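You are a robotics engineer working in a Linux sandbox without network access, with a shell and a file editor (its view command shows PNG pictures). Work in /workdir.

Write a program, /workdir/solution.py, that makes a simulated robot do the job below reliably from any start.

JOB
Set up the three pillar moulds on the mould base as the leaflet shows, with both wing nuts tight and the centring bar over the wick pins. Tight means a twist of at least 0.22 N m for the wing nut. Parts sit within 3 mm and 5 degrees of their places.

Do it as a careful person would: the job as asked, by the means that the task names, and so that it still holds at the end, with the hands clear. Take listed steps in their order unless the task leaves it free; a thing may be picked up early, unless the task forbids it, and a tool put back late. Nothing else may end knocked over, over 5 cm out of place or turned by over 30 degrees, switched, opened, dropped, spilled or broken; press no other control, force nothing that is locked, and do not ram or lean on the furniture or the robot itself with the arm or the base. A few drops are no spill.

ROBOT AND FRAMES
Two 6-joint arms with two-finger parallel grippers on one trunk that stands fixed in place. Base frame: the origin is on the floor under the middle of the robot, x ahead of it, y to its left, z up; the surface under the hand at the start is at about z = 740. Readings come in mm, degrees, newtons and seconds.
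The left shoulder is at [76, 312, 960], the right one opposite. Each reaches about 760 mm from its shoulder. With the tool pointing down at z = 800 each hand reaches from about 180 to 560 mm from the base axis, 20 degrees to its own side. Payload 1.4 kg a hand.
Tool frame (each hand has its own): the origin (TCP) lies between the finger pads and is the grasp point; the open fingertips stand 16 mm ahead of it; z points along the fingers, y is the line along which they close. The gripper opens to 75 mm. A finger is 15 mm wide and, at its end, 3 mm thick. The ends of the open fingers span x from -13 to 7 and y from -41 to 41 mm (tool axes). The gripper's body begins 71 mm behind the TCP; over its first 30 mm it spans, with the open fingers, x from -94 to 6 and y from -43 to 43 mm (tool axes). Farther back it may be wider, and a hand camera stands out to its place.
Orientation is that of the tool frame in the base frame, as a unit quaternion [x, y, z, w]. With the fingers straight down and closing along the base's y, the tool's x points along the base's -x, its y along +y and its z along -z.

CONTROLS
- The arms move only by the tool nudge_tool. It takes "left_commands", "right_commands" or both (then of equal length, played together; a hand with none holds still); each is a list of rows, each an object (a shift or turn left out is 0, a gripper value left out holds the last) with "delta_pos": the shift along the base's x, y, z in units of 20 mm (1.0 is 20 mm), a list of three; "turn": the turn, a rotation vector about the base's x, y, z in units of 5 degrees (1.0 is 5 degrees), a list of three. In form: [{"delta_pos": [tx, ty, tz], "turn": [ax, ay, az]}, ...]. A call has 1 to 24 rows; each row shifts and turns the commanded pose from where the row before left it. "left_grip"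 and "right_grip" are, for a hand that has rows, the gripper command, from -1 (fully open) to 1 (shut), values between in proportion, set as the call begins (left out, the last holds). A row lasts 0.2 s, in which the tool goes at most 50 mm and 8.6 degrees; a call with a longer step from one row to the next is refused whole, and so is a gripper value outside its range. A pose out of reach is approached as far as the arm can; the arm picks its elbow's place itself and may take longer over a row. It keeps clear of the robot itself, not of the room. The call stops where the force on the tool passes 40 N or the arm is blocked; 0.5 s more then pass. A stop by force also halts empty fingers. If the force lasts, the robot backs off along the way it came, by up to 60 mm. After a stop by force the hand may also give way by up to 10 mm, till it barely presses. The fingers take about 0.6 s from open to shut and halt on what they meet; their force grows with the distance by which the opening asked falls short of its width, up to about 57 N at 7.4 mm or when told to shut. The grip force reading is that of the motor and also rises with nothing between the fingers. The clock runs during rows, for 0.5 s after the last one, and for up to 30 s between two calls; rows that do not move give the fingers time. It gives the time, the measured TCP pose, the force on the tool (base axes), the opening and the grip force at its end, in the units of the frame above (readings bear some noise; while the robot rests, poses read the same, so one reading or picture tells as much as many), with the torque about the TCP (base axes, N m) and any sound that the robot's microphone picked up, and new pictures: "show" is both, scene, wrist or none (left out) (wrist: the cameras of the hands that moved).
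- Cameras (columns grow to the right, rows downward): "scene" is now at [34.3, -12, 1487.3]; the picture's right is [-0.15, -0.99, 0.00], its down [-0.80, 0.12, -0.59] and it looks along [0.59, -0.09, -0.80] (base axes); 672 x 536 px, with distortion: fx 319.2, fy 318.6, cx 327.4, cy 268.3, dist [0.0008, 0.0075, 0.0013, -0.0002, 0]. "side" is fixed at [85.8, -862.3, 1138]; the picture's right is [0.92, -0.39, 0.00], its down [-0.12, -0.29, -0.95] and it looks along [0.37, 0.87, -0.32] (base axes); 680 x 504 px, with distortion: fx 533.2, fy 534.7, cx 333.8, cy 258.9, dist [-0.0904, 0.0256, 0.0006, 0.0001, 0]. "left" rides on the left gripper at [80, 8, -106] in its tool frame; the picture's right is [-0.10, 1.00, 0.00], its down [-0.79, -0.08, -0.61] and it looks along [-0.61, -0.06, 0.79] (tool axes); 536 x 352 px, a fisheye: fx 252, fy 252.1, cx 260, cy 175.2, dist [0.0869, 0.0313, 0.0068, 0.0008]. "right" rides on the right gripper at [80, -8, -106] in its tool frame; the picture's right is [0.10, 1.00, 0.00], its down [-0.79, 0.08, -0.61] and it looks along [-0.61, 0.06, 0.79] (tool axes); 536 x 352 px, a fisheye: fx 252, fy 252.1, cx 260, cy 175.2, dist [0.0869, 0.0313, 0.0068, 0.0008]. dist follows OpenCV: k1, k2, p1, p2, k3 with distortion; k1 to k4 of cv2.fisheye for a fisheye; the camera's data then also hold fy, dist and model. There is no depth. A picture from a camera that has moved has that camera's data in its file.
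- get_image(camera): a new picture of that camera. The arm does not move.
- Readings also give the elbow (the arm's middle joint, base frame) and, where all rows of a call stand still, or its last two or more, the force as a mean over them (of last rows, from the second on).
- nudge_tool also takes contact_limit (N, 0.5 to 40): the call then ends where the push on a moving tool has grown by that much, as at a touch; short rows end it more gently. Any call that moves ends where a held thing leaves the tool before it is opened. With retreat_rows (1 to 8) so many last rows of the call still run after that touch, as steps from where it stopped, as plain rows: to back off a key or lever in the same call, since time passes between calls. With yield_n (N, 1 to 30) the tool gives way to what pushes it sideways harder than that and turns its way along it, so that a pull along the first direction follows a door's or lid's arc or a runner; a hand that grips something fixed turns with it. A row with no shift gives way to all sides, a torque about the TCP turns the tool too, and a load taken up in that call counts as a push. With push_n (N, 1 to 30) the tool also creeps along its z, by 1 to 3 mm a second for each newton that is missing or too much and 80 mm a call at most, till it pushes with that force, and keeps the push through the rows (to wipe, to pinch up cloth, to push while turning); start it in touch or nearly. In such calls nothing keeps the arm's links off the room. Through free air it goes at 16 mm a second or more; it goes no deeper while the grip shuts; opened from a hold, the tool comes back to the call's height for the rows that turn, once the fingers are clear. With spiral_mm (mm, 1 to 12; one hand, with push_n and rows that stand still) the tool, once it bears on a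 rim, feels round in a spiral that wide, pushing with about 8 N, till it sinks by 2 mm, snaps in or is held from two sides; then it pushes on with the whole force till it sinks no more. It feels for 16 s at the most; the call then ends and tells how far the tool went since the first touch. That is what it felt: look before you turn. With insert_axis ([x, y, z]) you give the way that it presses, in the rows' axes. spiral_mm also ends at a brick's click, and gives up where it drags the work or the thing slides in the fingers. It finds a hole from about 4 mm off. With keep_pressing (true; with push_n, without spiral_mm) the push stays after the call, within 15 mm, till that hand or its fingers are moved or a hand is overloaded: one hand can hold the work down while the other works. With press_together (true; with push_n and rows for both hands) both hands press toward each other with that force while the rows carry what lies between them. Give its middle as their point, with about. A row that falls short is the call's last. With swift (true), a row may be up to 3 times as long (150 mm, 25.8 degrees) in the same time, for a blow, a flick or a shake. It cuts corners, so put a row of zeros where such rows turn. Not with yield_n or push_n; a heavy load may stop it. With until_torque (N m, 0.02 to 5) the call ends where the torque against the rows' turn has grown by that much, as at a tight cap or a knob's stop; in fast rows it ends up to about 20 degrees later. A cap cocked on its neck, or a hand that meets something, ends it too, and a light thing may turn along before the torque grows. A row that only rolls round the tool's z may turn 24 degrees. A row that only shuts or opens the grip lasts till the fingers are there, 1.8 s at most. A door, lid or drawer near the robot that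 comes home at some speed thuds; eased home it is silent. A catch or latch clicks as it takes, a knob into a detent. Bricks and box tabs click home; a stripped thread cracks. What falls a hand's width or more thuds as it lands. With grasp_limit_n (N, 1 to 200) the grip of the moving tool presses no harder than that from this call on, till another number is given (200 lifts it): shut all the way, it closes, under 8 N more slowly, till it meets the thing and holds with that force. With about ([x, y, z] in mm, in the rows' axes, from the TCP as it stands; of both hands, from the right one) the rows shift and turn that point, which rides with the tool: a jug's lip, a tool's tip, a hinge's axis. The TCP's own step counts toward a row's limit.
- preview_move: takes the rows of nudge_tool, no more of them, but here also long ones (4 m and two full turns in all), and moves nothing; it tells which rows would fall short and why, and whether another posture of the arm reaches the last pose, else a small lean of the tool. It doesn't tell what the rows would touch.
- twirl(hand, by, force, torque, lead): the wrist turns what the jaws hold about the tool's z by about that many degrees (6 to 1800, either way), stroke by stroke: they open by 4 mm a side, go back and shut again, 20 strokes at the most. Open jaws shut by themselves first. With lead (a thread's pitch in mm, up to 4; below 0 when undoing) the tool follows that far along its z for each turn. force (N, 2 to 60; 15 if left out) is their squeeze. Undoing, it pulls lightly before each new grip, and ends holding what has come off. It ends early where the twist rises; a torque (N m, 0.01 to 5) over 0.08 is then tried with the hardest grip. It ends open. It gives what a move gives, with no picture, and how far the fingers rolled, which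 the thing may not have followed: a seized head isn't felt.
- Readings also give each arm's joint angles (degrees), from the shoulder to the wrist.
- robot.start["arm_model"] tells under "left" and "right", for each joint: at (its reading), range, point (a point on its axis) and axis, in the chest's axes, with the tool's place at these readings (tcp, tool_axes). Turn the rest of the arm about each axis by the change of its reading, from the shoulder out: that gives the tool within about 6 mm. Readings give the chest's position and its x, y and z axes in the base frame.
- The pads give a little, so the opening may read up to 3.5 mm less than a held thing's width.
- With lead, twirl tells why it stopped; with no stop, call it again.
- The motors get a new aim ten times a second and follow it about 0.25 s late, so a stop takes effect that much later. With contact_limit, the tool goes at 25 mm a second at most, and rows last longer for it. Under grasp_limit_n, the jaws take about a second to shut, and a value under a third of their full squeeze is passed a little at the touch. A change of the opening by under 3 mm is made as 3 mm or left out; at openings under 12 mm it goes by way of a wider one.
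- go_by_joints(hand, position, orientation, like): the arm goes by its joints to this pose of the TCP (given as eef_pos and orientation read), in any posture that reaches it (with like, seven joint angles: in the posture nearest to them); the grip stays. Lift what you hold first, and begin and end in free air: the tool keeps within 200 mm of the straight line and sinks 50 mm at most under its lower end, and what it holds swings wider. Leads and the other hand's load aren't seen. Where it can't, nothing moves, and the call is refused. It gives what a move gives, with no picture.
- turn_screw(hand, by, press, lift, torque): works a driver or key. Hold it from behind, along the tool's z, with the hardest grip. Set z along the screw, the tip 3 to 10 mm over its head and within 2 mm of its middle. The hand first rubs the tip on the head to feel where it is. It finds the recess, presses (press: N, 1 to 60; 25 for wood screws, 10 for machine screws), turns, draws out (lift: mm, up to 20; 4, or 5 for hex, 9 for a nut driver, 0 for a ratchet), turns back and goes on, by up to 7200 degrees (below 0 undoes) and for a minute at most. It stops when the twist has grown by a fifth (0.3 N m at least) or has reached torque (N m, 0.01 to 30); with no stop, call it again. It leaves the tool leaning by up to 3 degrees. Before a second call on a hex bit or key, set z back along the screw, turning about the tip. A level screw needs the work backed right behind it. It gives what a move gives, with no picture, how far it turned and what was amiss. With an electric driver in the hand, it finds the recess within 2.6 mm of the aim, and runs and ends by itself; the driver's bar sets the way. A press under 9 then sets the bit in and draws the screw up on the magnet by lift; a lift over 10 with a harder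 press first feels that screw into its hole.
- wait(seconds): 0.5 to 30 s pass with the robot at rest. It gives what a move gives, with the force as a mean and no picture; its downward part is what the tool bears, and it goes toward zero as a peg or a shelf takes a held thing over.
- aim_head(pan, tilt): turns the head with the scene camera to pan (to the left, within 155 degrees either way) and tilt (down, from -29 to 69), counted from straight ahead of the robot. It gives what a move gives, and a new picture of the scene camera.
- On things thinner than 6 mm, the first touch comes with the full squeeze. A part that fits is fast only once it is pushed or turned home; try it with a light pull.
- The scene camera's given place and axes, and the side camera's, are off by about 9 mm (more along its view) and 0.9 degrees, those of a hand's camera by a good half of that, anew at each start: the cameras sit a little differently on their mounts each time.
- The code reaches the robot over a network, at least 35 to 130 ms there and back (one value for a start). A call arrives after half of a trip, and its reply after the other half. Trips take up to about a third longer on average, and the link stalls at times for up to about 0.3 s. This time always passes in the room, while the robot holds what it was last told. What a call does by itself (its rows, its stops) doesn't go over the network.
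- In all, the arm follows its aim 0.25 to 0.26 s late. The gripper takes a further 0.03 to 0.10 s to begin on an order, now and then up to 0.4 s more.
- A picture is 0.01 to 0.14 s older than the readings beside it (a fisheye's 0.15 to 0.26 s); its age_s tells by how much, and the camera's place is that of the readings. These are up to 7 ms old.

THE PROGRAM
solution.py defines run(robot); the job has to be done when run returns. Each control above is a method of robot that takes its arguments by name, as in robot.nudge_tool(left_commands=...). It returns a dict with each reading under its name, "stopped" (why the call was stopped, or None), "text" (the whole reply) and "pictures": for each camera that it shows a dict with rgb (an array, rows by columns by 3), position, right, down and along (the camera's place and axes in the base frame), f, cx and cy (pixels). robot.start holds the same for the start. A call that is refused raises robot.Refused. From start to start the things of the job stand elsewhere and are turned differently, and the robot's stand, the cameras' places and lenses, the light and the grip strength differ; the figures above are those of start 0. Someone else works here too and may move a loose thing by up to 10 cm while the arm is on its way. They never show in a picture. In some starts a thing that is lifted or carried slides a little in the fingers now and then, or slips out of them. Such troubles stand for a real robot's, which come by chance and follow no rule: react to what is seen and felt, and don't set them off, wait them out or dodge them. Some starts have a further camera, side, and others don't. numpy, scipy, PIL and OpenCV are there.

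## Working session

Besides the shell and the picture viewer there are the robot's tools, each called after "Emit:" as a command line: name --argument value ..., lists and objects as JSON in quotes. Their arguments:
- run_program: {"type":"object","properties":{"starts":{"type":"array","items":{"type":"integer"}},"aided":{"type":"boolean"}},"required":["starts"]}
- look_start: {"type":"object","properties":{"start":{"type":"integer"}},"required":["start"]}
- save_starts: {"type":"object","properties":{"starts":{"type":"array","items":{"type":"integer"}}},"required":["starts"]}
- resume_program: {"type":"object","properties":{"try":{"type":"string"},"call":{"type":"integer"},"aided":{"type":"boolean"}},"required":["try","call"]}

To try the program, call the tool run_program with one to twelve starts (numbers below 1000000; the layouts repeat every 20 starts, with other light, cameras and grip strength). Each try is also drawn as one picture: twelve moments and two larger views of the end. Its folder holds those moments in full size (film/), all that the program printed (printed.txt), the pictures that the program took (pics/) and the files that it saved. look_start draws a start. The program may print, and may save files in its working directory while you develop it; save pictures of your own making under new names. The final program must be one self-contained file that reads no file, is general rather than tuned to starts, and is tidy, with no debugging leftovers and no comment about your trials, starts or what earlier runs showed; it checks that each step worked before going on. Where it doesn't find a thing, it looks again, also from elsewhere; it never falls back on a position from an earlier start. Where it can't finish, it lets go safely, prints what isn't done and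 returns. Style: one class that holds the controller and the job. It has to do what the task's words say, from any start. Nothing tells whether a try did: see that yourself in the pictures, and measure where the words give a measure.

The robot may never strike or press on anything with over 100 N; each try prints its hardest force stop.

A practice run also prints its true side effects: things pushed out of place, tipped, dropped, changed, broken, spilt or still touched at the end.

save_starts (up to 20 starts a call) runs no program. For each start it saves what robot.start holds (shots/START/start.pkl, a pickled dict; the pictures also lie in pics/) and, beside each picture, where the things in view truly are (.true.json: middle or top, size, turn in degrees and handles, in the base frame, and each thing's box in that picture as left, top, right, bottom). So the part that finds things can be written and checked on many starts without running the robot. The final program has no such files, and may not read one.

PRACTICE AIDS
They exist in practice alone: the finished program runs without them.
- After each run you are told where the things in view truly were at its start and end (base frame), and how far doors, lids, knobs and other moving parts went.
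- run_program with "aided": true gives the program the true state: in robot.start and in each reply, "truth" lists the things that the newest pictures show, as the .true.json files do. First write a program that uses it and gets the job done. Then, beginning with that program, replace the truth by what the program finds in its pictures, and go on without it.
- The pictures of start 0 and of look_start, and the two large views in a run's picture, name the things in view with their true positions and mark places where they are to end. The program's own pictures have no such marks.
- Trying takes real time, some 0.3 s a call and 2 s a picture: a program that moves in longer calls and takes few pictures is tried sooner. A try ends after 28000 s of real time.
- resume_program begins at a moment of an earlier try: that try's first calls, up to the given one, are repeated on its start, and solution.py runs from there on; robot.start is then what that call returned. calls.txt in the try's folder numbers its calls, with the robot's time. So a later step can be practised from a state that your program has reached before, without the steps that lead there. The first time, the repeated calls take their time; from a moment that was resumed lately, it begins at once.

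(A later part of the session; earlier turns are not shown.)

```bash
cd /workdir; cat src/ctl.py
```

```text
from seek import *
#--
ERROR_SPREAD = np.array([[5, 5, 12, .8, .8, .8], [.7, .7, .7, 2.5, 2, 2.5], [.1, .04, .04, .25, .3, .3], [8, 8, 3, .5, .4, .1]])
PLAY = np.array([.1, 0, 0, 0, 0, .07])
FRICTION = np.array([.11, .3, .18, .22, .22, .19])
FOLDED = [-28, 123, 82, 90]
BACK, TALL = 45., BOARD + 80
FINGER = np.array([(6.5, 17.5, -36), (6.5, 7.05, -11), (6.5, 2.2, 16), (6.5, 0, 16), (-7.6, 0, 16), (-20.8, 0, 0), (-34.7, 0, -24)])
Setback = RuntimeError


class Moulds:
    def __init__(self, robot):
        self.robot, self.now = robot, robot.start
        self.arms = self.left, self.right = [make_arm(robot.start, side) for side in ('left', 'right')]
        for arm in self.arms:
            arm.cast = colour_cast(robot.start['pictures'][arm.side])
            arm.view = make_view(robot.start['pictures'][arm.side], arm.cast)
            arm.given = inv(reading(self.now, arm.side)) @ arm.view.T
            arm.q = np.array(self.now[arm.side + '_joint angles'])[JOINTS]
            arm.play, arm.lead = np.zeros((2, 6))
            arm.opening, arm.held, arm.sights, arm.marks = 75., None, [], []
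            set_errors(arm, np.zeros((4, 6)))
        self.errors, self.floor = np.zeros(60), TABLE
        self.base, self.plate, self.bar = make_base(), make_plate(), make_bar()
        self.boards = [make_board('seal board', ((80, 106), (-95, 95), (9, 31))),
                       make_board('clamp board', *[((x - 3.8, x + 3.8), (-106, 2), (9, 18)) for x in (-60.4, 60.4)])]
        self.seals, self.pins, self.tubes = ([make(size) for size in SIZES] for make in (make_seal, make_pin, make_tube))
        self.nuts = [make_nut(x) for x in (-POST, POST)]
        self.parts = [*self.seals, *self.pins, *self.tubes, self.plate, *self.nuts, self.bar]
        self.landmarks = [self.base, *self.boards]
        self.furniture = [make_leaflet(), make_tray()]
        self.shelf = make_thing('shelf', None, [block((-900, -60), (350, 1200), (0, 800))])
        self.trunk = make_thing('trunk', None, [block((-200, 150), (-500, 500), (800, 890))], T=frame())
        self.things = [*self.landmarks, *self.parts, *self.furniture, self.shelf, self.trunk]

    # Moving

    def call(self, name, **arguments):
        self.now = getattr(self.robot, name)(**arguments)
        for arm in self.arms:
            q = np.array(self.now[arm.side + '_joint angles'])[JOINTS]
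            arm.q, arm.play = q, np.clip(arm.play + arm.q - q, -PLAY, PLAY)
        return self.now['stopped'] or ('out of reach' if 'out of reach' in self.now['text'] else None)

    def pose(self, arm):
        """Where the tool truly is."""
        return carried(arm, arm.q, arm.play) @ inv(forward(arm, arm.q)) @ reading(self.now, arm.side)

    def steer(self, arm, postures, rest=2, **options):
        """Move the arm's aim through the postures; gives why it was stopped, if it was."""
        aims = [forward(arm, joints(arm, self.pose(arm)) + arm.lead)]
        for q in postures:
            aims += list(between(aims[-1], forward(arm, q), 49, 8.5))
        steps = [gap(B, A) for A, B in zip(aims, aims[1:])] + [np.zeros(6)] * rest
        arm.lead = np.zeros(6)
        for first in range(0, len(steps), 24):
            rows = [{'delta_pos': (d[:3] / 20).tolist(), 'turn': (d[3:] / 5).tolist()} for d in steps[first:first + 24]]
            stopped = self.call('nudge_tool', **{arm.side + '_commands': rows}, **options)
            if arm.held and self.now[arm.side + '_opening'] < arm.held.width - 3:
                raise Setback('it slipped out of the fingers')
            if stopped:
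                return stopped
        arm.lead = postures[-1] - joints(arm, self.pose(arm))

    def follow(self, arm, path, rest=2, touch=False, **options):
        """Lead the tool from where it is through the poses, allowing for the lag that friction gives each joint."""
        q = joints(arm, np.r_[[self.pose(arm)], path])
        lags = [np.clip(arm.lead, -FRICTION, FRICTION)]
        for step in np.diff(q, axis=0):
            lags.append(np.clip(lags[-1] + 3 * step, -FRICTION, FRICTION))
        stopped = self.steer(arm, (q + lags - lags[0] + arm.lead)[1:], rest, **options)
        if not touch:
            arm.lead = np.clip(arm.lead, -FRICTION, FRICTION)
        return stopped

    def bear(self, arm, T, point, force, shake=0., drift=0.):
        """Aim at a pose so that the arm pushes there with a force, circling sideways so that nothing jams."""
        q = joints(arm, T)
        start, end = joints(arm, self.pose(arm)) + arm.lead, q + drift + strain(arm, q, put(T, point), force)
        way = np.array([(start + end) / 2, end])
        if shake:
            radius = np.array([.5, 1, 1, 1, 1, 1, 1, .8, .6, .3, 0])[:, None] * shake
            a = np.radians(np.arange(len(radius)) * 60)
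            circle = joints(arm, frames(T[:3, 3] + radius * np.c_[np.cos(a), np.sin(a), 0 * a], T[:3, :3])) - q
            way = np.r_[way[:1], end + circle]
        return self.steer(arm, way, 1)

    def relax(self, arm):
        """Take the load off the arm where it stands."""
        self.bear(arm, self.pose(arm), np.zeros(3), np.zeros(3))

    def line(self, arm, T, step=8., **options):
        return self.follow(arm, between(self.pose(arm), T, step, step / 2), **options)

    def settle(self, arm, T, within=1., tries=4, point=(0, 0, 0)):
        """Go to a pose near by, and make up for the joints' softness till the tool's point is there."""
        for _ in range(tries):
            at = self.pose(arm)
            if np.linalg.norm((put(T, point) - put(at, point)) * [1, 1, .5]) < within and np.linalg.norm(gap(T, at)[3:]) < 1:
                break
            self.line(arm, T)

    def grip(self, arm, opening, force=200):
        arm.opening = float(round(opening))
        self.call('nudge_tool', **{arm.side + '_commands': [{}], arm.side + '_grip': 1 - arm.opening / 37.5}, grasp_limit_n=force)
        return self.now[arm.side + '_opening']

    def clearance(self, arm, poses, opening=None, skip=None, touch=False, floor=TABLE):
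        """The least distance of the hand, and of what it holds, from the things around, for each pose."""
        balls = hand_balls(arm.opening if opening is None else opening)
        if touch:
            balls = balls - np.outer(np.interp(balls[:, 2], [-15, 5], [0, 4]), [0, 0, 0, 1])
        if arm.held:
            skip = arm.held.part
            edges = put(arm.held.T, np.concatenate([s.edges[::5, :3] for s in skip.shape if s.sign > 0]))
            balls = np.r_[balls, np.insert(edges[::1 + len(edges) // 150], 3, 1, axis=1)]
        P = np.einsum('nij,mj->nmi', poses[:, :3, :3], balls[:, :3]) + poses[:, None, :3, 3]
        motor = [[*(arm.wrist + (arm.points[4] - arm.wrist) * k), 1] for k in (1, 1.7)]
        P = np.concatenate([P, (links(arm, inverse(arm, poses))[3] @ np.transpose(motor))[:, :3].swapaxes(1, 2)], 1)
        radius = np.r_[balls[:, 3], 40, 40]
        return np.minimum(self.least_gap(P, radius, skip), (P[..., 2] - radius).min(1) - np.maximum(floor, self.floor))

    def least_gap(self, P, radius, skip):
        """The least distance from the things for each row of balls."""
        least = (P[..., 2] - TABLE - radius).min(1)
        middle = P.mean(1)
        size = np.linalg.norm(P - middle[:, None], axis=2).max(1)
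        for thing in self.things:
            if thing.T is not None and thing is not skip:
                near = distance(thing, middle) < size + np.minimum(least, 60) + np.max(radius)
                if near.any():
                    least[near] = np.minimum(least[near], (distance(thing, P[near]) - radius).min(1))
        return least

    def raised(self, arm, T, rise):
        """The posture with the tool that much higher, drawn toward the shoulder as far as its reach needs."""
        inward = unit((arm.points[0] - T[:3, 3]) * [1, 1, 0])
        q = joints(arm, frames(T[:3, 3] + Z * rise + np.outer(np.arange(0, 200, 10), inward), T[:3, :3]))
        fine = np.flatnonzero(room(arm, q) > min(2, room(arm, joints(arm, T)) - .1))
        return q[fine[0]] if len(fine) else joints(arm, T)

    def travel(self, arm, T, margin=20.):
        """Go to a pose by the lowest way that keeps clear of the things."""
        best, ends = None, (self.pose(arm), T)
        for height in (0, 830, 870, 910, 950, 990, 1030, 1070):
            stations = [joints(arm, ends[0]), *(self.raised(arm, E, max(0, height - E[2, 3])) for E in ends), joints(arm, T)]
            q = np.concatenate([np.linspace(a, b, 41) for a, b in zip(stations, stations[1:])])
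            path = carried(arm, q)
            effort = np.maximum(np.linalg.norm(np.diff(path[:, :3, 3], axis=0), axis=1) / 38,
                                np.linalg.norm(turn_of(path[1:, :3, :3] @ path[:-1, :3, :3].swapaxes(1, 2)), axis=1) / 7)
            effort = np.r_[0, effort.cumsum()] + 1e-9 * np.arange(len(q))

            def sampled(n):
                return carried(arm, np.transpose([np.interp(np.linspace(0, effort[-1], n), effort, j) for j in q.T]))
            path = sampled(int(effort[-1] * 3) + 3)
            away = path[:, None, :3, 3] - path[[0, -1], :3, 3]
            free = self.clearance(arm, path, floor=np.where(np.linalg.norm(away[..., :2], axis=2).min(1) > 80, TALL - 15, TABLE))
            away = np.linalg.norm(away, axis=2) * .3
            spare = (free - np.minimum(margin, (free[[0, -1]] + away - 1).min(1))).min()
            if best is None or spare > best[0]:
                best = spare, sampled(int(effort[-1]) + 2)[1:]
            if spare >= 0:
                break
        return self.follow(arm, best[1], rest=3)

    def park(self, arm):
        self.travel(arm, carried(arm, np.array([0 if arm is self.left else -60, *FOLDED, 0.])))

    def fold(self, arm):
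        """Draw the hand in toward its shoulder, so that it swings clear of the furniture at the side."""
        self.follow(arm, carried(arm, np.linspace(arm.q, [arm.q[0], *FOLDED, arm.q[5]], 7)[1:]), rest=0)

    # Seeing

    def around(self, thing, T, skip=()):
        """The shapes and poses of the things that may hide a part of this one at T."""
        return [(t.shape, t.T) for t in self.things if t is not thing and t.T is not None and t.shape
                and all(t is not s for s in skip) and distance(t, T[None, :3, 3])[0] < 150]

    def refit(self, thing, views, reach, doubt, slack=.01, mates=()):
        """Find a thing near its pose; mates are things that are fixed to it."""
        others, mates = self.around(thing, thing.T, mates), [(t.shape, inv(thing.T) @ t.T) for t in mates]
        T = slide(views, thing.shape, thing.T, reach, others, mates)
        return max((fit(views, thing.shape, start, doubt, others, prior=thing.T, slack=slack, mates=mates) for start in (T, thing.T)),
                   key=lambda f: f.score - .004 * ((gap(f.T, thing.T) / doubt) ** 2).sum())

    def blind(self, arm):
        """The part of the hand's picture that the hand itself may fill."""
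        hand = np.zeros(arm.view.size[::-1], np.uint8)
        finger = np.r_[FINGER, [(-70, 0, -40), (6.5, 0, -71), (6.5, 32, -60)]] + Y * self.now[arm.side + '_opening'] / 2
        body = [(x, y, z) for x in (-94, 10) for y in (-75, 0, 75) for z in (-58, -110)]
        for points in (finger, finger * [1, -1, 1], body):
            cv2.fillConvexPoly(hand, cv2.convexHull(lens(arm.view, put(inv(arm.mount), points)).astype(np.int32)), 1)
        return cv2.dilate(hand, np.ones((9, 9)))

    def snap(self, arm):
        v = make_view(self.robot.get_image(camera=arm.side)['pictures'][arm.side], arm.cast)
        v.T = self.pose(arm) @ arm.mount
        if arm.held:
            arm.held.part.T = self.pose(arm) @ arm.held.T
        v.free = 1 - cv2.dilate(cv2.morphologyEx(self.blind(arm) & v.dark, cv2.MORPH_OPEN, np.ones((3, 3))), np.ones((7, 7)))
        return v

    def look(self, arm, at):
        """A picture of a place; the base or the board next to it shows where the hand is, better than the joints do."""
        arm.foot = arm.stand
        v = self.snap(arm)
        mark = min(self.landmarks, key=lambda t: distance(t, at[None])[0])
        mates = [p for p in [*self.seals, self.plate] if p.seat is not None and mark is self.base]
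        found = self.refit(mark, [v], 9, [2, 2, 2, .4, .4, .4], mates=mates)
        v.anchored = found.score > .45
        if v.anchored:
            arm.foot = mark.T @ inv(found.T) @ arm.foot
        v.T = self.pose(arm) @ arm.mount
        return v

    def vantages(self, arm, target, ranges, margin):
        """Tool poses that look at a point, the most upright first."""
        azimuth = angle(Z, X, target - arm.points[0])
        side, tilt, roll, stand = spread((-75, -50, -25, 0, 25, 50, 75), (0, 15, 30, 45, 60), range(-135, 136, 45), ranges)
        R = pointing(azimuth + side, tilt, roll)
        poses = frames(target - R[:, :, 2] * stand[:, None], R)[np.argsort(tilt + abs(roll) + abs(side), kind='stable')]
        poses = poses[(room(arm, joints(arm, poses)) > 6) & (poses[:, :3, :3] @ arm.mount[:3, 3] @ Z > 20)]
        return poses[self.clearance(arm, poses) > margin]

    def outlooks(self, arm, middle, count):
        """High tool poses that together show all the table around a point from several sides."""
        poses = np.concatenate([self.vantages(arm, middle + 90 * d, (230, 290), 40) for d in ring(1, 0, n=4)])
        eyes = poses @ arm.mount
        x, y = spread(*[np.arange(-240, 241, 40)] * 2)
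        ground = np.c_[x, y, 0 * x] + middle
        C = np.einsum('nmi,nij->nmj', ground - eyes[:, None, :3, 3], eyes[:, :3, :3])
        worth = sample(np.pad(1 - self.blind(arm)[1:-1, 1:-1], 1), lens(arm.view, C)) * np.minimum(
            350 * (eyes[:, 2, 3:] - TABLE) / (C * C).sum(2), 1)
        need, chosen = np.exp(-(x * x + y * y) / 300 ** 2), []
        for _ in range(count):
            chosen.append((worth @ need).argmax())
            need *= 1 - .6 * worth[chosen[-1]]
            worth *= np.minimum(np.linalg.norm(eyes[:, :3, 3] - eyes[chosen[-1], :3, 3], axis=1, keepdims=True) / 120, 1)
        return poses[sorted(chosen, key=lambda i: joints(arm, poses[i])[5])]

    def adjust(self, guesses):
        """Fit the arms' errors and the landmarks' places to all sights of them and of the fingers."""
        def misses(x):
            places = x[48:].reshape(3, 4)
            for mark, guess, d in zip(self.landmarks, guesses, places):
                mark.T = moved(guess, np.r_[d[:3], 0, 0, d[3]])
            out = [(places / [20, 20, .3, 5]).ravel()]
            for arm, errors in zip(self.arms, x[:48].reshape(2, 4, 6)):
                set_errors(arm, errors)
                out.append((errors / ERROR_SPREAD).ravel())
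                if arm.sights:
                    tools = carried(arm, np.array([s.q for s in arm.sights]), np.array([s.play for s in arm.sights]))
                    out += [s.weight @ gap(T @ s.rest @ arm.mount @ s.T, s.mark.T) for s, T in zip(arm.sights, tools)]
                out += [((lens(m.view, put(inv(arm.mount), m.P)) - m.uv) * m.normal).sum(1) * m.weight for m in arm.marks]
            return np.concatenate(out)
        self.errors = least_squares(misses, self.errors, loss='soft_l1', f_scale=2, max_nfev=6).x
        return misses(self.errors)

    def sight(self, arm, v, mark, reach):
        T = slide(v, mark.shape, mark.T, reach, turns=(-4, 0, 4), scales=(.93, .97, 1.02))
        found = fit([v], mark.shape, T, [20] * 3 + [5] * 3, reaches=(6, 5, 3, 2, 2))
        if found.score > .5 and found.seen > 500:
            doubt = 4 * np.linalg.inv(found.info) + np.diag([.4, .4, .4, .12, .12, .15]) ** 2
            arm.sights.append(Bag(q=arm.q, play=arm.play, rest=inv(forward(arm, arm.q)) @ reading(self.now, arm.side), mark=mark,
                                  T=inv(v.T) @ found.T, weight=np.linalg.cholesky(np.linalg.inv(doubt)).T))

    def mark_fingers(self, arm, v, opening, reach):
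        """Where the view shows the edges of the fingers."""
        corners = FINGER + Y * (opening / 2 + .5)
        P, along = np.concatenate([
            [np.linspace(a, b, 2 * n + 1)[1::2], np.tile(unit(b - a), (n, 1))]
            for i, n in ((0, 14), (1, 10), (2, 3), (4, 9), (5, 10)) for a, b in (corners[i:i + 2], corners[i:i + 2] * [1, -1, 1])], 1)
        uv = lens(v, put(inv(arm.mount), P))
        normal = unit((lens(v, put(inv(arm.mount), P + along / 10)) - uv)[:, ::-1] * [1, -1])
        offset, weight = match(v, Bag(uv=uv, normal=normal, line=np.zeros(len(P), bool), channels=np.array([CHANNELS[None]])), reach)
        return Bag(view=v, P=P, uv=uv + normal * offset[:, None], normal=normal, weight=weight * 2 / reach)

    def calibrate(self):
        """Look at the base and the boards from many postures, and learn how the arms and cameras truly sit."""
        guesses = [mark.T for mark in self.landmarks]
        for arm, board in zip(self.arms, self.boards):
            views = []
            far = np.linalg.norm(self.base.T[:2, 3] - arm.points[0, :2]) > 600
            poses = self.vantages(arm, self.base.T[:3, 3] + 40 * Z, (130, 170, 220) if far else (100, 130, 170), 40)
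            q = joints(arm, poses) * [2, .5, .5, 1, 1.5, .6]
            chosen = [0]
            while len(chosen) < min(10, len(q)):
                chosen.append(np.linalg.norm(q[:, None] - q[chosen], axis=2).min(1).argmax())
            near = poses[[0] + sorted(chosen[1:], key=lambda i: q[i, 5])]
            for mark, tour in (self.base, near), (board, self.outlooks(arm, board.T[:3, 3], 5)):
                for T in tour:
                    self.travel(arm, T, 35)
                    views.append(self.snap(arm))
                    self.sight(arm, views[-1], mark, 45 if sum(s.mark is mark for s in arm.sights) < 2 else 15)
                    self.adjust(guesses)
            fingers = make_view({**self.robot.start['pictures'][arm.side],
                                 'rgb': np.percentile([v.rgb for v in views], 75, axis=0).astype(np.uint8)})
            for reach in (10, 6, 4, 2, 2):
                arm.marks = [self.mark_fingers(arm, fingers, 75, reach)]
                self.adjust(guesses)
            self.park(arm)
```

```bash
cd /workdir; cat src/find.py src/job.py
```

```text
from ctl import *
#--
    # Finding

    def level_under(self, P):
        """The height of the table, board or base under the points."""
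        z = np.full(len(P), TABLE)
        for mark in self.landmarks:
            if mark.T is not None:
                Q = put(inv(mark.T), P)
                for b in mark.blocks[mark.blocks[:, 6] == 0]:
                    z[(abs(Q[:, :2] - b[:2]) < b[3:5]).all(1)] = TABLE + b[2] + b[5]
        return z

    def laid(self, part, T):
        """The nearest pose in which the part rests flat, and whether it then lies wholly on one level."""
        if part.kind == 'pin' and abs(T[2, 2]) > .8:
            return frame([*T[:2, 3], BOARD + 2], T[:3, :3]), True
        if part.kind == 'tube' and T[2, 2] < -.7:
            T = T @ part.same[-1]
        lean = min(part.leans, key=lambda a: abs(np.degrees(np.arccos(T[2, 2])) - a))
        way = np.cross(Z, T[:3, 2]) if lean else T[:3, 0]
        if lean and part.kind == 'nut':
            way = T[:3, 0] * np.sign(T[:3, 0] @ way)
        flat = frame(R=spin(Z, angle(Z, X, way))) @ resting(part, lean)
        flat = frame((middle_of(part, T) - middle_of(part, flat)) * [1, 1, 0]) @ flat
        levels = self.level_under(put(flat, np.concatenate([s.edges[:, :3] for s in part.shape])))
        return frame(Z * levels.max()) @ flat, np.ptp(levels) < 1

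    def tumble(self, part, middle, views):
        """Find how a nut lies, by trying all ways against the spans of its silhouettes."""
        ways, sightings = ring(1, 0, n=16)[:, :2].T, []
        for v in views:
            _, labels, _, centres = cv2.connectedComponentsWithStats((v.tints['brass'] > .66).astype(np.uint8))
            scale = v.f[0] / np.linalg.norm(v.T[:3, 3] - middle)
            near = np.linalg.norm(centres - pixel(v, middle), axis=1) < 20 * scale
            uv = np.argwhere(np.isin(labels, 1 + np.flatnonzero(near[1:])))[:, ::-1]
            if len(uv) > 60 * scale ** 2:
                sightings.append((v, (uv @ ways).max(0) + .5))
        if len(sightings) < 2:
            return Bag(T=frame(middle), score=0., seen=0.)
        across = [np.eye(3) - np.outer(*[ray(v, ways @ span / 8)] * 2) for v, span in sightings]
        middle = np.linalg.solve(sum(across) + np.eye(3) / 1e3, sum(a @ v.T[:3, 3] for a, (v, _) in zip(across, sightings)) + middle / 1e3)
        R = Rotation.random(4000, random_state=1).as_matrix()
        points = np.concatenate([s.points[::1 + len(s.points) // 20] for s in part.shape])
        centre = points[(points @ R[:, 0].T).argmax(0)].mean(0)
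        points = (points - centre) @ R.swapaxes(1, 2) + middle
        misses = [(pixel(v, points) @ ways).max(1) - span for v, span in sightings]
        cost = sum(((m - m @ ways.T @ ways / 8) ** 2).mean(1) for m in misses)
        return max((fit(views, part.shape, frame(middle, R[i]) @ frame(-centre), [3, 3, 3, 15, 15, 15], reaches=(4, 3, 3, 2, 2), slack=.5)
                    for i in np.argsort(cost)[:8]), key=lambda f: f.score)

    def candidate(self, thing, T, views):
        """Fit a thing whose footprint has been seen at T."""
        if thing.kind == 'nut':
            return self.tumble(thing, T[:3, 3] + (BOARD + 4) * Z, views)
        T = frame(TABLE * Z) @ T
        if all(thing is not part for part in self.parts):
            f = fit(views, thing.shape, slide(views, thing.shape, T, 12), [20, 20, 10, 1, 1, 4], reaches=(6, 5, 3, 2, 2), prior=T)
            f.T = frame(at_height(views[0], pixel(views[0], f.T[:3, 3]), TABLE), spin(Z, angle(Z, X, f.T[:3, 0])))
            return f
        T[2, 3] += self.level_under(middle_of(thing, T)[None])[0] - TABLE + 9 * (thing.kind == 'plate')
        starts = [T, T @ ROUND[12]] if thing.kind == 'plate' else [T]
        others = self.around(thing, T)
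        return max((fit(views, thing.shape, slide(views, thing.shape, S, 12, others, turns=(-8, 0, 8), level=True), [4, 4, 4, 6, 6, 6],
                        others, (4, 3, 3, 2, 2), slack=.7) for S in starts), key=lambda f: f.score)

    def search(self, things, views, zone):
        """Find things of one kind in a zone of the table, by their footprints first and then by their edges."""
        found, first = [], things[0]
        for k, (_, height, tint, _) in enumerate(first.looks):
            field = chart(views, TABLE + 4 + height, tint)
            for thing in things[:1] if first.kind in ('nut', 'pin') else things:
                lean, _, _, yaws = thing.looks[k]
                rest = resting(thing, lean) if thing.footprint is None else frame()
                footprint = put(rest, corners(thing))[:, :2] if thing.footprint is None else np.array(thing.footprint, float)
                for likeness, T in matches(field, footprint, yaws, zone, len(things) + 3):
                    f = self.candidate(thing, T @ rest, views)
                    f.worth = f.score * min(1, f.seen / 60) + .15 * min(likeness, 1.4)
                    found += [(f, t) for t in things if t.name == thing.name or t.kind == 'pin']
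        self.found = found
        for f, thing in sorted(found, key=lambda pair: -pair[0].worth):
            taken = any(t.T is not None and distance(t, middle_of(thing, f.T)[None])[0] < (0 if t.kind == 'board' else 4)
                        for t in self.things if t.kind != 'board' or t.kind != thing.kind)
            if thing.T is None and f.worth > thing.sure and not taken:
                thing.T, thing.worth = f.T, f.worth

    def find_bench(self):
        """Find the base, the boards and what stands behind them with the head's camera."""
        x, y = np.moveaxis(GROUND, 2, 0)
        for pan, tilt in (-8, 58), (-25, 52), (12, 52), (-8, 45):
            self.call('aim_head', pan=pan, tilt=tilt)
            picture = self.now['pictures']['scene']
            views = [make_view(picture, colour_cast(picture))]
            if self.base.T is None:
                self.search([self.base], views, x < 700)
            if self.base.T is not None:
                ahead, left = self.base.T[:2, 3]
                for thing, zone in zip(self.boards + self.furniture, (y > left + 100, y < left - 100, x > ahead + 90, x > ahead + 90)):
                    if thing.T is None:
                        self.search([thing], views, zone)
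            if all(t.T is not None for t in self.landmarks + self.furniture):
                break
        if any(t.T is None for t in self.landmarks):
            raise Setback('the base and the boards are not all in sight')
        self.shelf.T = frame(self.boards[0].T[:3, 3])
        self.rack_pins()

    def rack_pins(self):
        for pin, y in zip(self.pins, (-69.5, 0, 69.5)):
            pin.T = self.boards[0].T @ frame([91.5, y, 11])

    def search_parts(self, views, middle):
        zone = np.linalg.norm(GROUND - middle[:2], axis=2) < 330
        for kind in ('plate', 'seal', 'nut', 'tube', 'bar', 'pin'):
            lost = [p for p in self.parts if p.kind == kind and p.T is None]
            if lost:
                self.search(lost, views, zone)
from ctl import *
#--
    def inspect(self, part):
        """Look at a loose part from two sides and find how it lies."""
        middle = put(part.T, corners(part).mean(0))
        arm = min(self.arms, key=lambda a: np.linalg.norm(a.points[0] - middle))
        self.clear_for(arm)
        poses = self.vantages(arm, middle, (80, 110, 140), 20)
        eyes = (poses @ arm.mount)[:, :3, 3]
        sights = unit(eyes - middle)
        cost = np.interp(self.least_gap(np.linspace(eyes, middle + 0 * eyes, 30, axis=1)[:, :-3], 0, part), [0, 20], [2, 0])
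        cost += np.arange(len(poses)) / len(poses) + np.linalg.norm(eyes - middle, axis=1) / 200
        views = []
        for i in cost.argmin(), (cost + 5 * np.maximum(sights @ sights[cost.argmin()], .6)).argmin():
            self.travel(arm, poses[i])
            views.append(self.look(arm, middle))
        found = self.tumble(part, views) if part.kind == 'nut' else self.refit(part, views, 12, [6, 6, 3, 8, 8, 8], .5)
        T, even = self.laid(part, found.T)
        flat = fit(views, part.shape, T, [4, 4, .5, .4, .4, 6], self.around(part, T), (5, 4, 3, 2, 2), slack=.7)
        part.flat = flat.score > found.score - (.15 if even else .02)
        part.T = flat.T if part.flat else found.T

    def check_hold(self, arm, v):
        """See how the held part sits in the fingers."""
        held = arm.held
        lever = np.eye(6)
        lever[:3, 3:] = np.radians(np.cross(np.eye(3), held.first[:3, 3] - held.pad)).T
        doubt = lever @ np.diag(held.part.give) ** 2 @ lever.T
        tool = v.T @ inv(arm.mount)
        held.part.T = tool @ held.T
        others = [(shape, inv(tool) @ T) for shape, T in self.around(held.part, held.part.T)]
        own = Bag(**{**vars(v), 'T': arm.mount})
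        found = max((fit([own], held.part.shape, frame(x * X) @ held.T, doubt, others, (6, 4, 3, 2, 2), held.first) for x in (0, -3, 3)),
                    key=lambda f: f.score)
        if found.score > .4:
            held.T = found.T
        held.part.T = tool @ held.T
        self.note('HOLD', put(held.part.T, Z * np.ptp(corners(held.part)[:, 2]) / 2), self.tr(held.part))

    # Planning

    def options(self, arm, part, places, rise, gape):
        """For each place and grasp, how awkward the best tool pose is, and how the part is turned for it."""
        places = places[:, None] @ part.same
        poses = places[:, :, None] @ np.array([g.T for g in part.grasps])
        cost = np.full(poses.shape[:3], np.inf)
        for k, g in enumerate(part.grasps):
            at = np.nonzero((poses[:, :, k, 2, 2] < -.05) & (abs(poses[:, :, k, 2, 1]) < .6))
            ways = poses[:, :, k][at]
            ways = np.array([ways, ways @ frame(-BACK * Z), frame(rise * Z) @ ways])
            q = joints(arm, ways)
            spare = room(arm, q).min(0)
            fine = spare > 1
            if fine.any():
                at, ways = tuple(i[fine] for i in at), ways[:2, fine]
                free = np.minimum(*(self.clearance(arm, way, min(75, g.width + gape), part, g.touch) for way in ways))
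                sight = np.linspace((ways[0] @ arm.mount)[:, :3, 3], places[at][:, :3, 3] + 12 * Z, 30, axis=1)[:, :-3]
                cost[..., k][at] = np.where(free > 0, 12 / spare[fine] + 6 / (abs(free) + .5) + (q[0, fine, 5] / 150) ** 2 + g.cost / 2
                                            + np.interp(self.least_gap(sight, 0, part), [0, 12], [4, 0]), np.inf)
        return cost.min(1), places[np.arange(len(places))[:, None], cost.argmin(1)]

    def choices(self, part, places, rise, gape=16):
        """The options of both arms, indexed by arm, place and grasp."""
        return [np.array(a) for a in zip(*(self.options(arm, part, np.array(places), rise, gape) for arm in self.arms))]

    def rested(self, part, spots, lean, yaws):
        """Poses of the part set down on the spots, leaning by so much about its x."""
        return (np.array(spots)[:, None] @ ROUND[::24 // yaws] @ resting(part, lean)).reshape(-1, 4, 4)

    def spots(self, part):
        """Free, level places between the part and the base, where it can be stood for another grasp."""
        ends = np.array([board.T[:3, 3] for board in self.boards])
        x, y = spread(ends[:, 0].mean() + np.arange(-100, 131, 23), np.arange(ends[1, 1] - 85, ends[0, 1] + 86, 23))
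        P = np.c_[x, y, 0 * x + TABLE]
        r = part.blocks[0, 3]
        fine = np.ones(len(P), bool)
        for board in self.boards:
            inside = (np.array([130, 110]) - abs(put(inv(board.T), P)[:, :2])).min(1)
            P[inside > 0, 2] = BOARD
            fine &= abs(inside) > r + 8
        for thing in self.things:
            if thing is not part and thing.T is not None:
                fine &= distance(thing, P + Z * 17) > (16 if thing.kind == 'board' else r + 30)
        P = P[fine]
        P = P[np.argsort(np.linalg.norm(P - part.T[:3, 3], axis=1) + np.linalg.norm(P - self.base.T[:3, 3], axis=1))]
        chosen = []
        for p in P:
            if len(chosen) < 16 and all(np.linalg.norm(p - c) > 55 for c in chosen):
                chosen.append(p)
        return [frame(p) for p in chosen]

    def plan(self, part):
        """The next move of a part: straight to its goal if that is easy, else to a spot from which it is."""
        start, taken = self.choices(part, [part.T], 30)
        lying = abs(part.T[2, 2]) < .8
        spots = self.spots(part)
        if lying and part.kind == 'nut':
            goals = np.concatenate([self.rested(part, spots[:8], lean, 12) for lean in (24, 31, 37)])
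            goal, left = self.choices(part, goals, 30)
            goal += np.interp(goals[:, 2, 2], [.8, .91], [6, 0])[:, None]
        else:
            goal, left = self.choices(part, [self.base.T @ part.home], part.rise, 7)
        cost = start + goal
        final = not (lying and part.kind == 'nut')
        if cost.min() > (9 if final else 22) and part.kind != 'pin' and spots:
            stops = [self.rested(part, spots, 0, 24 if part.kind in ('plate', 'bar', 'nut') else 1)] if final else []
            if lying:
                stops.append(self.rested(part, spots[:8], 90 if part.kind == 'tube' else 116, 12))
            stop, staged = self.choices(part, np.concatenate(stops), 30)
            staging = start + stop + (stop + goal.min(1, keepdims=True)).min((0, 2))[:, None] + 1
            if staging.min() < cost.min():
                cost, left, final = staging, staged, False
        if cost.min() == np.inf:
            raise Setback('no grasp is in reach')
        i, j, k = np.unravel_index(cost.argmin(), cost.shape)
        return Bag(cost=cost.min(), arm=self.arms[i], grasp=part.grasps[k], start=taken[i, 0, k], end=left[i, j, k], final=final)

    # Handling

    def clear_for(self, arm):
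        other = self.left if arm is self.right else self.right
        if abs(other.q[1:5] - FOLDED).max() > 10:
            self.park(other)

    def pick(self, move, part):
        arm, g = move.arm, move.grasp
        part.T, part.seat = move.start, None
        self.clear_for(arm)
        self.grip(arm, min(75, g.width + 16))
        self.travel(arm, part.T @ g.T @ frame(-BACK * Z))
        found = self.refit(part, [self.look(arm, part.T[:3, 3])], 14, [4, 4, .7, .5, .5, 2])
        if found.score < .35:
            raise Setback('it is not where it was')
        part.T = found.T
        for back in (22, 8, 0):
            self.line(arm, part.T @ g.T @ frame(-back * Z), 8)
        self.settle(arm, part.T @ g.T, .8, 2, g.pad)
        if g.touch:
            self.line(arm, frame(-2 * Z) @ part.T @ g.T, touch=True)
        width = self.grip(arm, 0, part.force)
        if not -5 < width - g.width < 3:
            raise Setback('the fingers did not close on it')
        at = self.pose(arm)
        d = gap(inv(at) @ part.T @ g.T, frame()) * [1, 0, 1, 0, 1, 0]
        first = moved(frame(), d) @ inv(g.T)
        arm.held = Bag(part=part, T=first, first=first, pad=g.pad, width=width)
        self.line(arm, frame(30 * Z) @ at, 6)

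    def release(self, arm):
        held, arm.held = arm.held, None
        held.part.T = self.pose(arm) @ held.T
        self.grip(arm, np.clip(held.width + (7 if held.part.kind == 'plate' else 11), 14, 75))
        self.line(arm, self.pose(arm) @ frame(-BACK * Z), 10)

    def lower(self, arm, T, end=-1.):
        """Lower the held part toward a pose till it is there or bears on something; gives the height that is left."""
        def height():
            return (self.pose(arm) @ arm.held.T)[2, 3] - T[2, 3]
        stalls = 0
        while height() > end and stalls < 2:
            before = height()
            self.line(arm, frame(Z * min(before - 3.5, before * .4)) @ T @ inv(arm.held.T), 3, touch=True)
            self.note('lower', gap(self.pose(arm) @ arm.held.T, T), self.now[arm.side + '_force'])
            stalls = stalls + 1 if before - height() < 1 else 0
        return height()

    def press(self, arm, T, force, shake):
        """Push the held part down toward a pose with a growing force; gives the height that is left."""
        held, drift = arm.held, np.zeros(6)
        miss = gap(self.pose(arm) @ held.T, T)
        for push in [*np.arange(4, force, 3), force, force]:
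            before, goal = miss[2], frame(Z * miss[2]) @ T @ inv(held.T)
            drift += .5 * (joints(arm, goal) - joints(arm, self.pose(arm))) * (push > 4)
            stopped = self.bear(arm, goal, held.T[:3, 3], -push * Z, shake, drift)
            miss = gap(self.pose(arm) @ held.T, T)
            self.note('press', push, miss, self.now[arm.side + '_force'])
            if stopped or miss[2] < -6 or np.linalg.norm(miss[:2]) > 6 or (miss[2] < 1.5 and before - miss[2] < 1.2):
                break
        self.relax(arm)
        return gap(self.pose(arm) @ held.T, T)[2]

    def set_down(self, arm, T):
        self.travel(arm, frame(25 * Z) @ T @ inv(arm.held.T))
        self.check_hold(arm, self.look(arm, T[:3, 3]))
        self.lower(arm, T, -4)
        self.relax(arm)
        self.release(arm)

    def plain_spot(self, arm, T):
        """A pose near T in which the camera sees the held part's foot against the bare table."""
        poses = frames(T[:3, 3] + [s * r + Z * h for h in (10, 50) for r in (50, 80, 110) for s in ring(1, 0, n=12)], T[:3, :3])
        poses = poses[(room(arm, joints(arm, poses)) > 2) & (self.clearance(arm, poses) > 15)]
        if not len(poses):
            return T
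        feet, eyes = (poses @ arm.held.T)[:, :3, 3], (poses @ arm.mount)[:, :3, 3]
        behind = np.linspace(feet, feet + (feet - eyes) * ((TABLE - feet[:, 2]) / (feet - eyes)[:, 2])[:, None], 8, axis=1)
        free = np.min([distance(t, behind).min(1) for t in self.things if t.T is not None and t is not arm.held.part], 0)
        return poses[np.argmax(np.minimum(free, 35) - np.linalg.norm(poses[:, :3, 3] - T[:3, 3], axis=1) / 20)]

    def seat(self, arm, T):
        held, part = arm.held, arm.held.part

        def aim(height):
            return frame(height * Z) @ T @ inv(held.T)

        def miss():
            return gap(self.pose(arm) @ held.T, T)
        if part.kind == 'pin':
            self.travel(arm, self.plain_spot(arm, aim(part.rise + 8)), 15)
            self.check_hold(arm, self.snap(arm))
        self.travel(arm, aim(part.rise + 8), 15)
        for height in (part.rise + 4, part.mouth + 4):
            self.settle(arm, aim(height), 1, 2, held.T[:3, 3])
            v = self.look(arm, T[:3, 3])
            if part.kind != 'pin':
                self.check_hold(arm, v)
        if part.kind in ('pin', 'tube'):
            seal = min(self.seals, key=lambda s: np.linalg.norm(s.T[:3, 3] - T[:3, 3]))
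            found = self.refit(seal, [v], 3, [1, 1, .2, .2, .2, .2])
            if found.score > .5:
                seal.T = found.T
                T = frame([*seal.T[:2, 3], T[2, 3]], T[:3, :3])
        for off in self.offsets:
            self.settle(arm, frame(off) @ aim(part.mouth + 2.5), .6, 4, held.T[:3, 3])
            self.note('hover', miss())
            self.lower(arm, frame(off) @ T)
            self.press(arm, frame(off) @ T, part.push, part.shake)
            self.note('end', miss(), self.now[arm.side + '_force'])
            self.look(arm, T[:3, 3])
            if miss()[2] < part.mouth / 3 + 1:
                break
        else:
            raise Setback('it does not go into its place')
        self.release(arm)
        found = self.refit(part, [self.look(arm, T[:3, 3])], 6, [2, 2, 1, 2, 2, 2])
        self.note('after', gap(found.T, T), found.score, self.tr(part))
        part.T, part.seat = T, inv(self.base.T) @ T

    def install(self, part):
        for _ in range(5):
            self.inspect(part)
            move = self.plan(part)
            self.pick(move, part)
            if move.final:
                return self.seat(move.arm, move.end)
            self.set_down(move.arm, move.end)
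```

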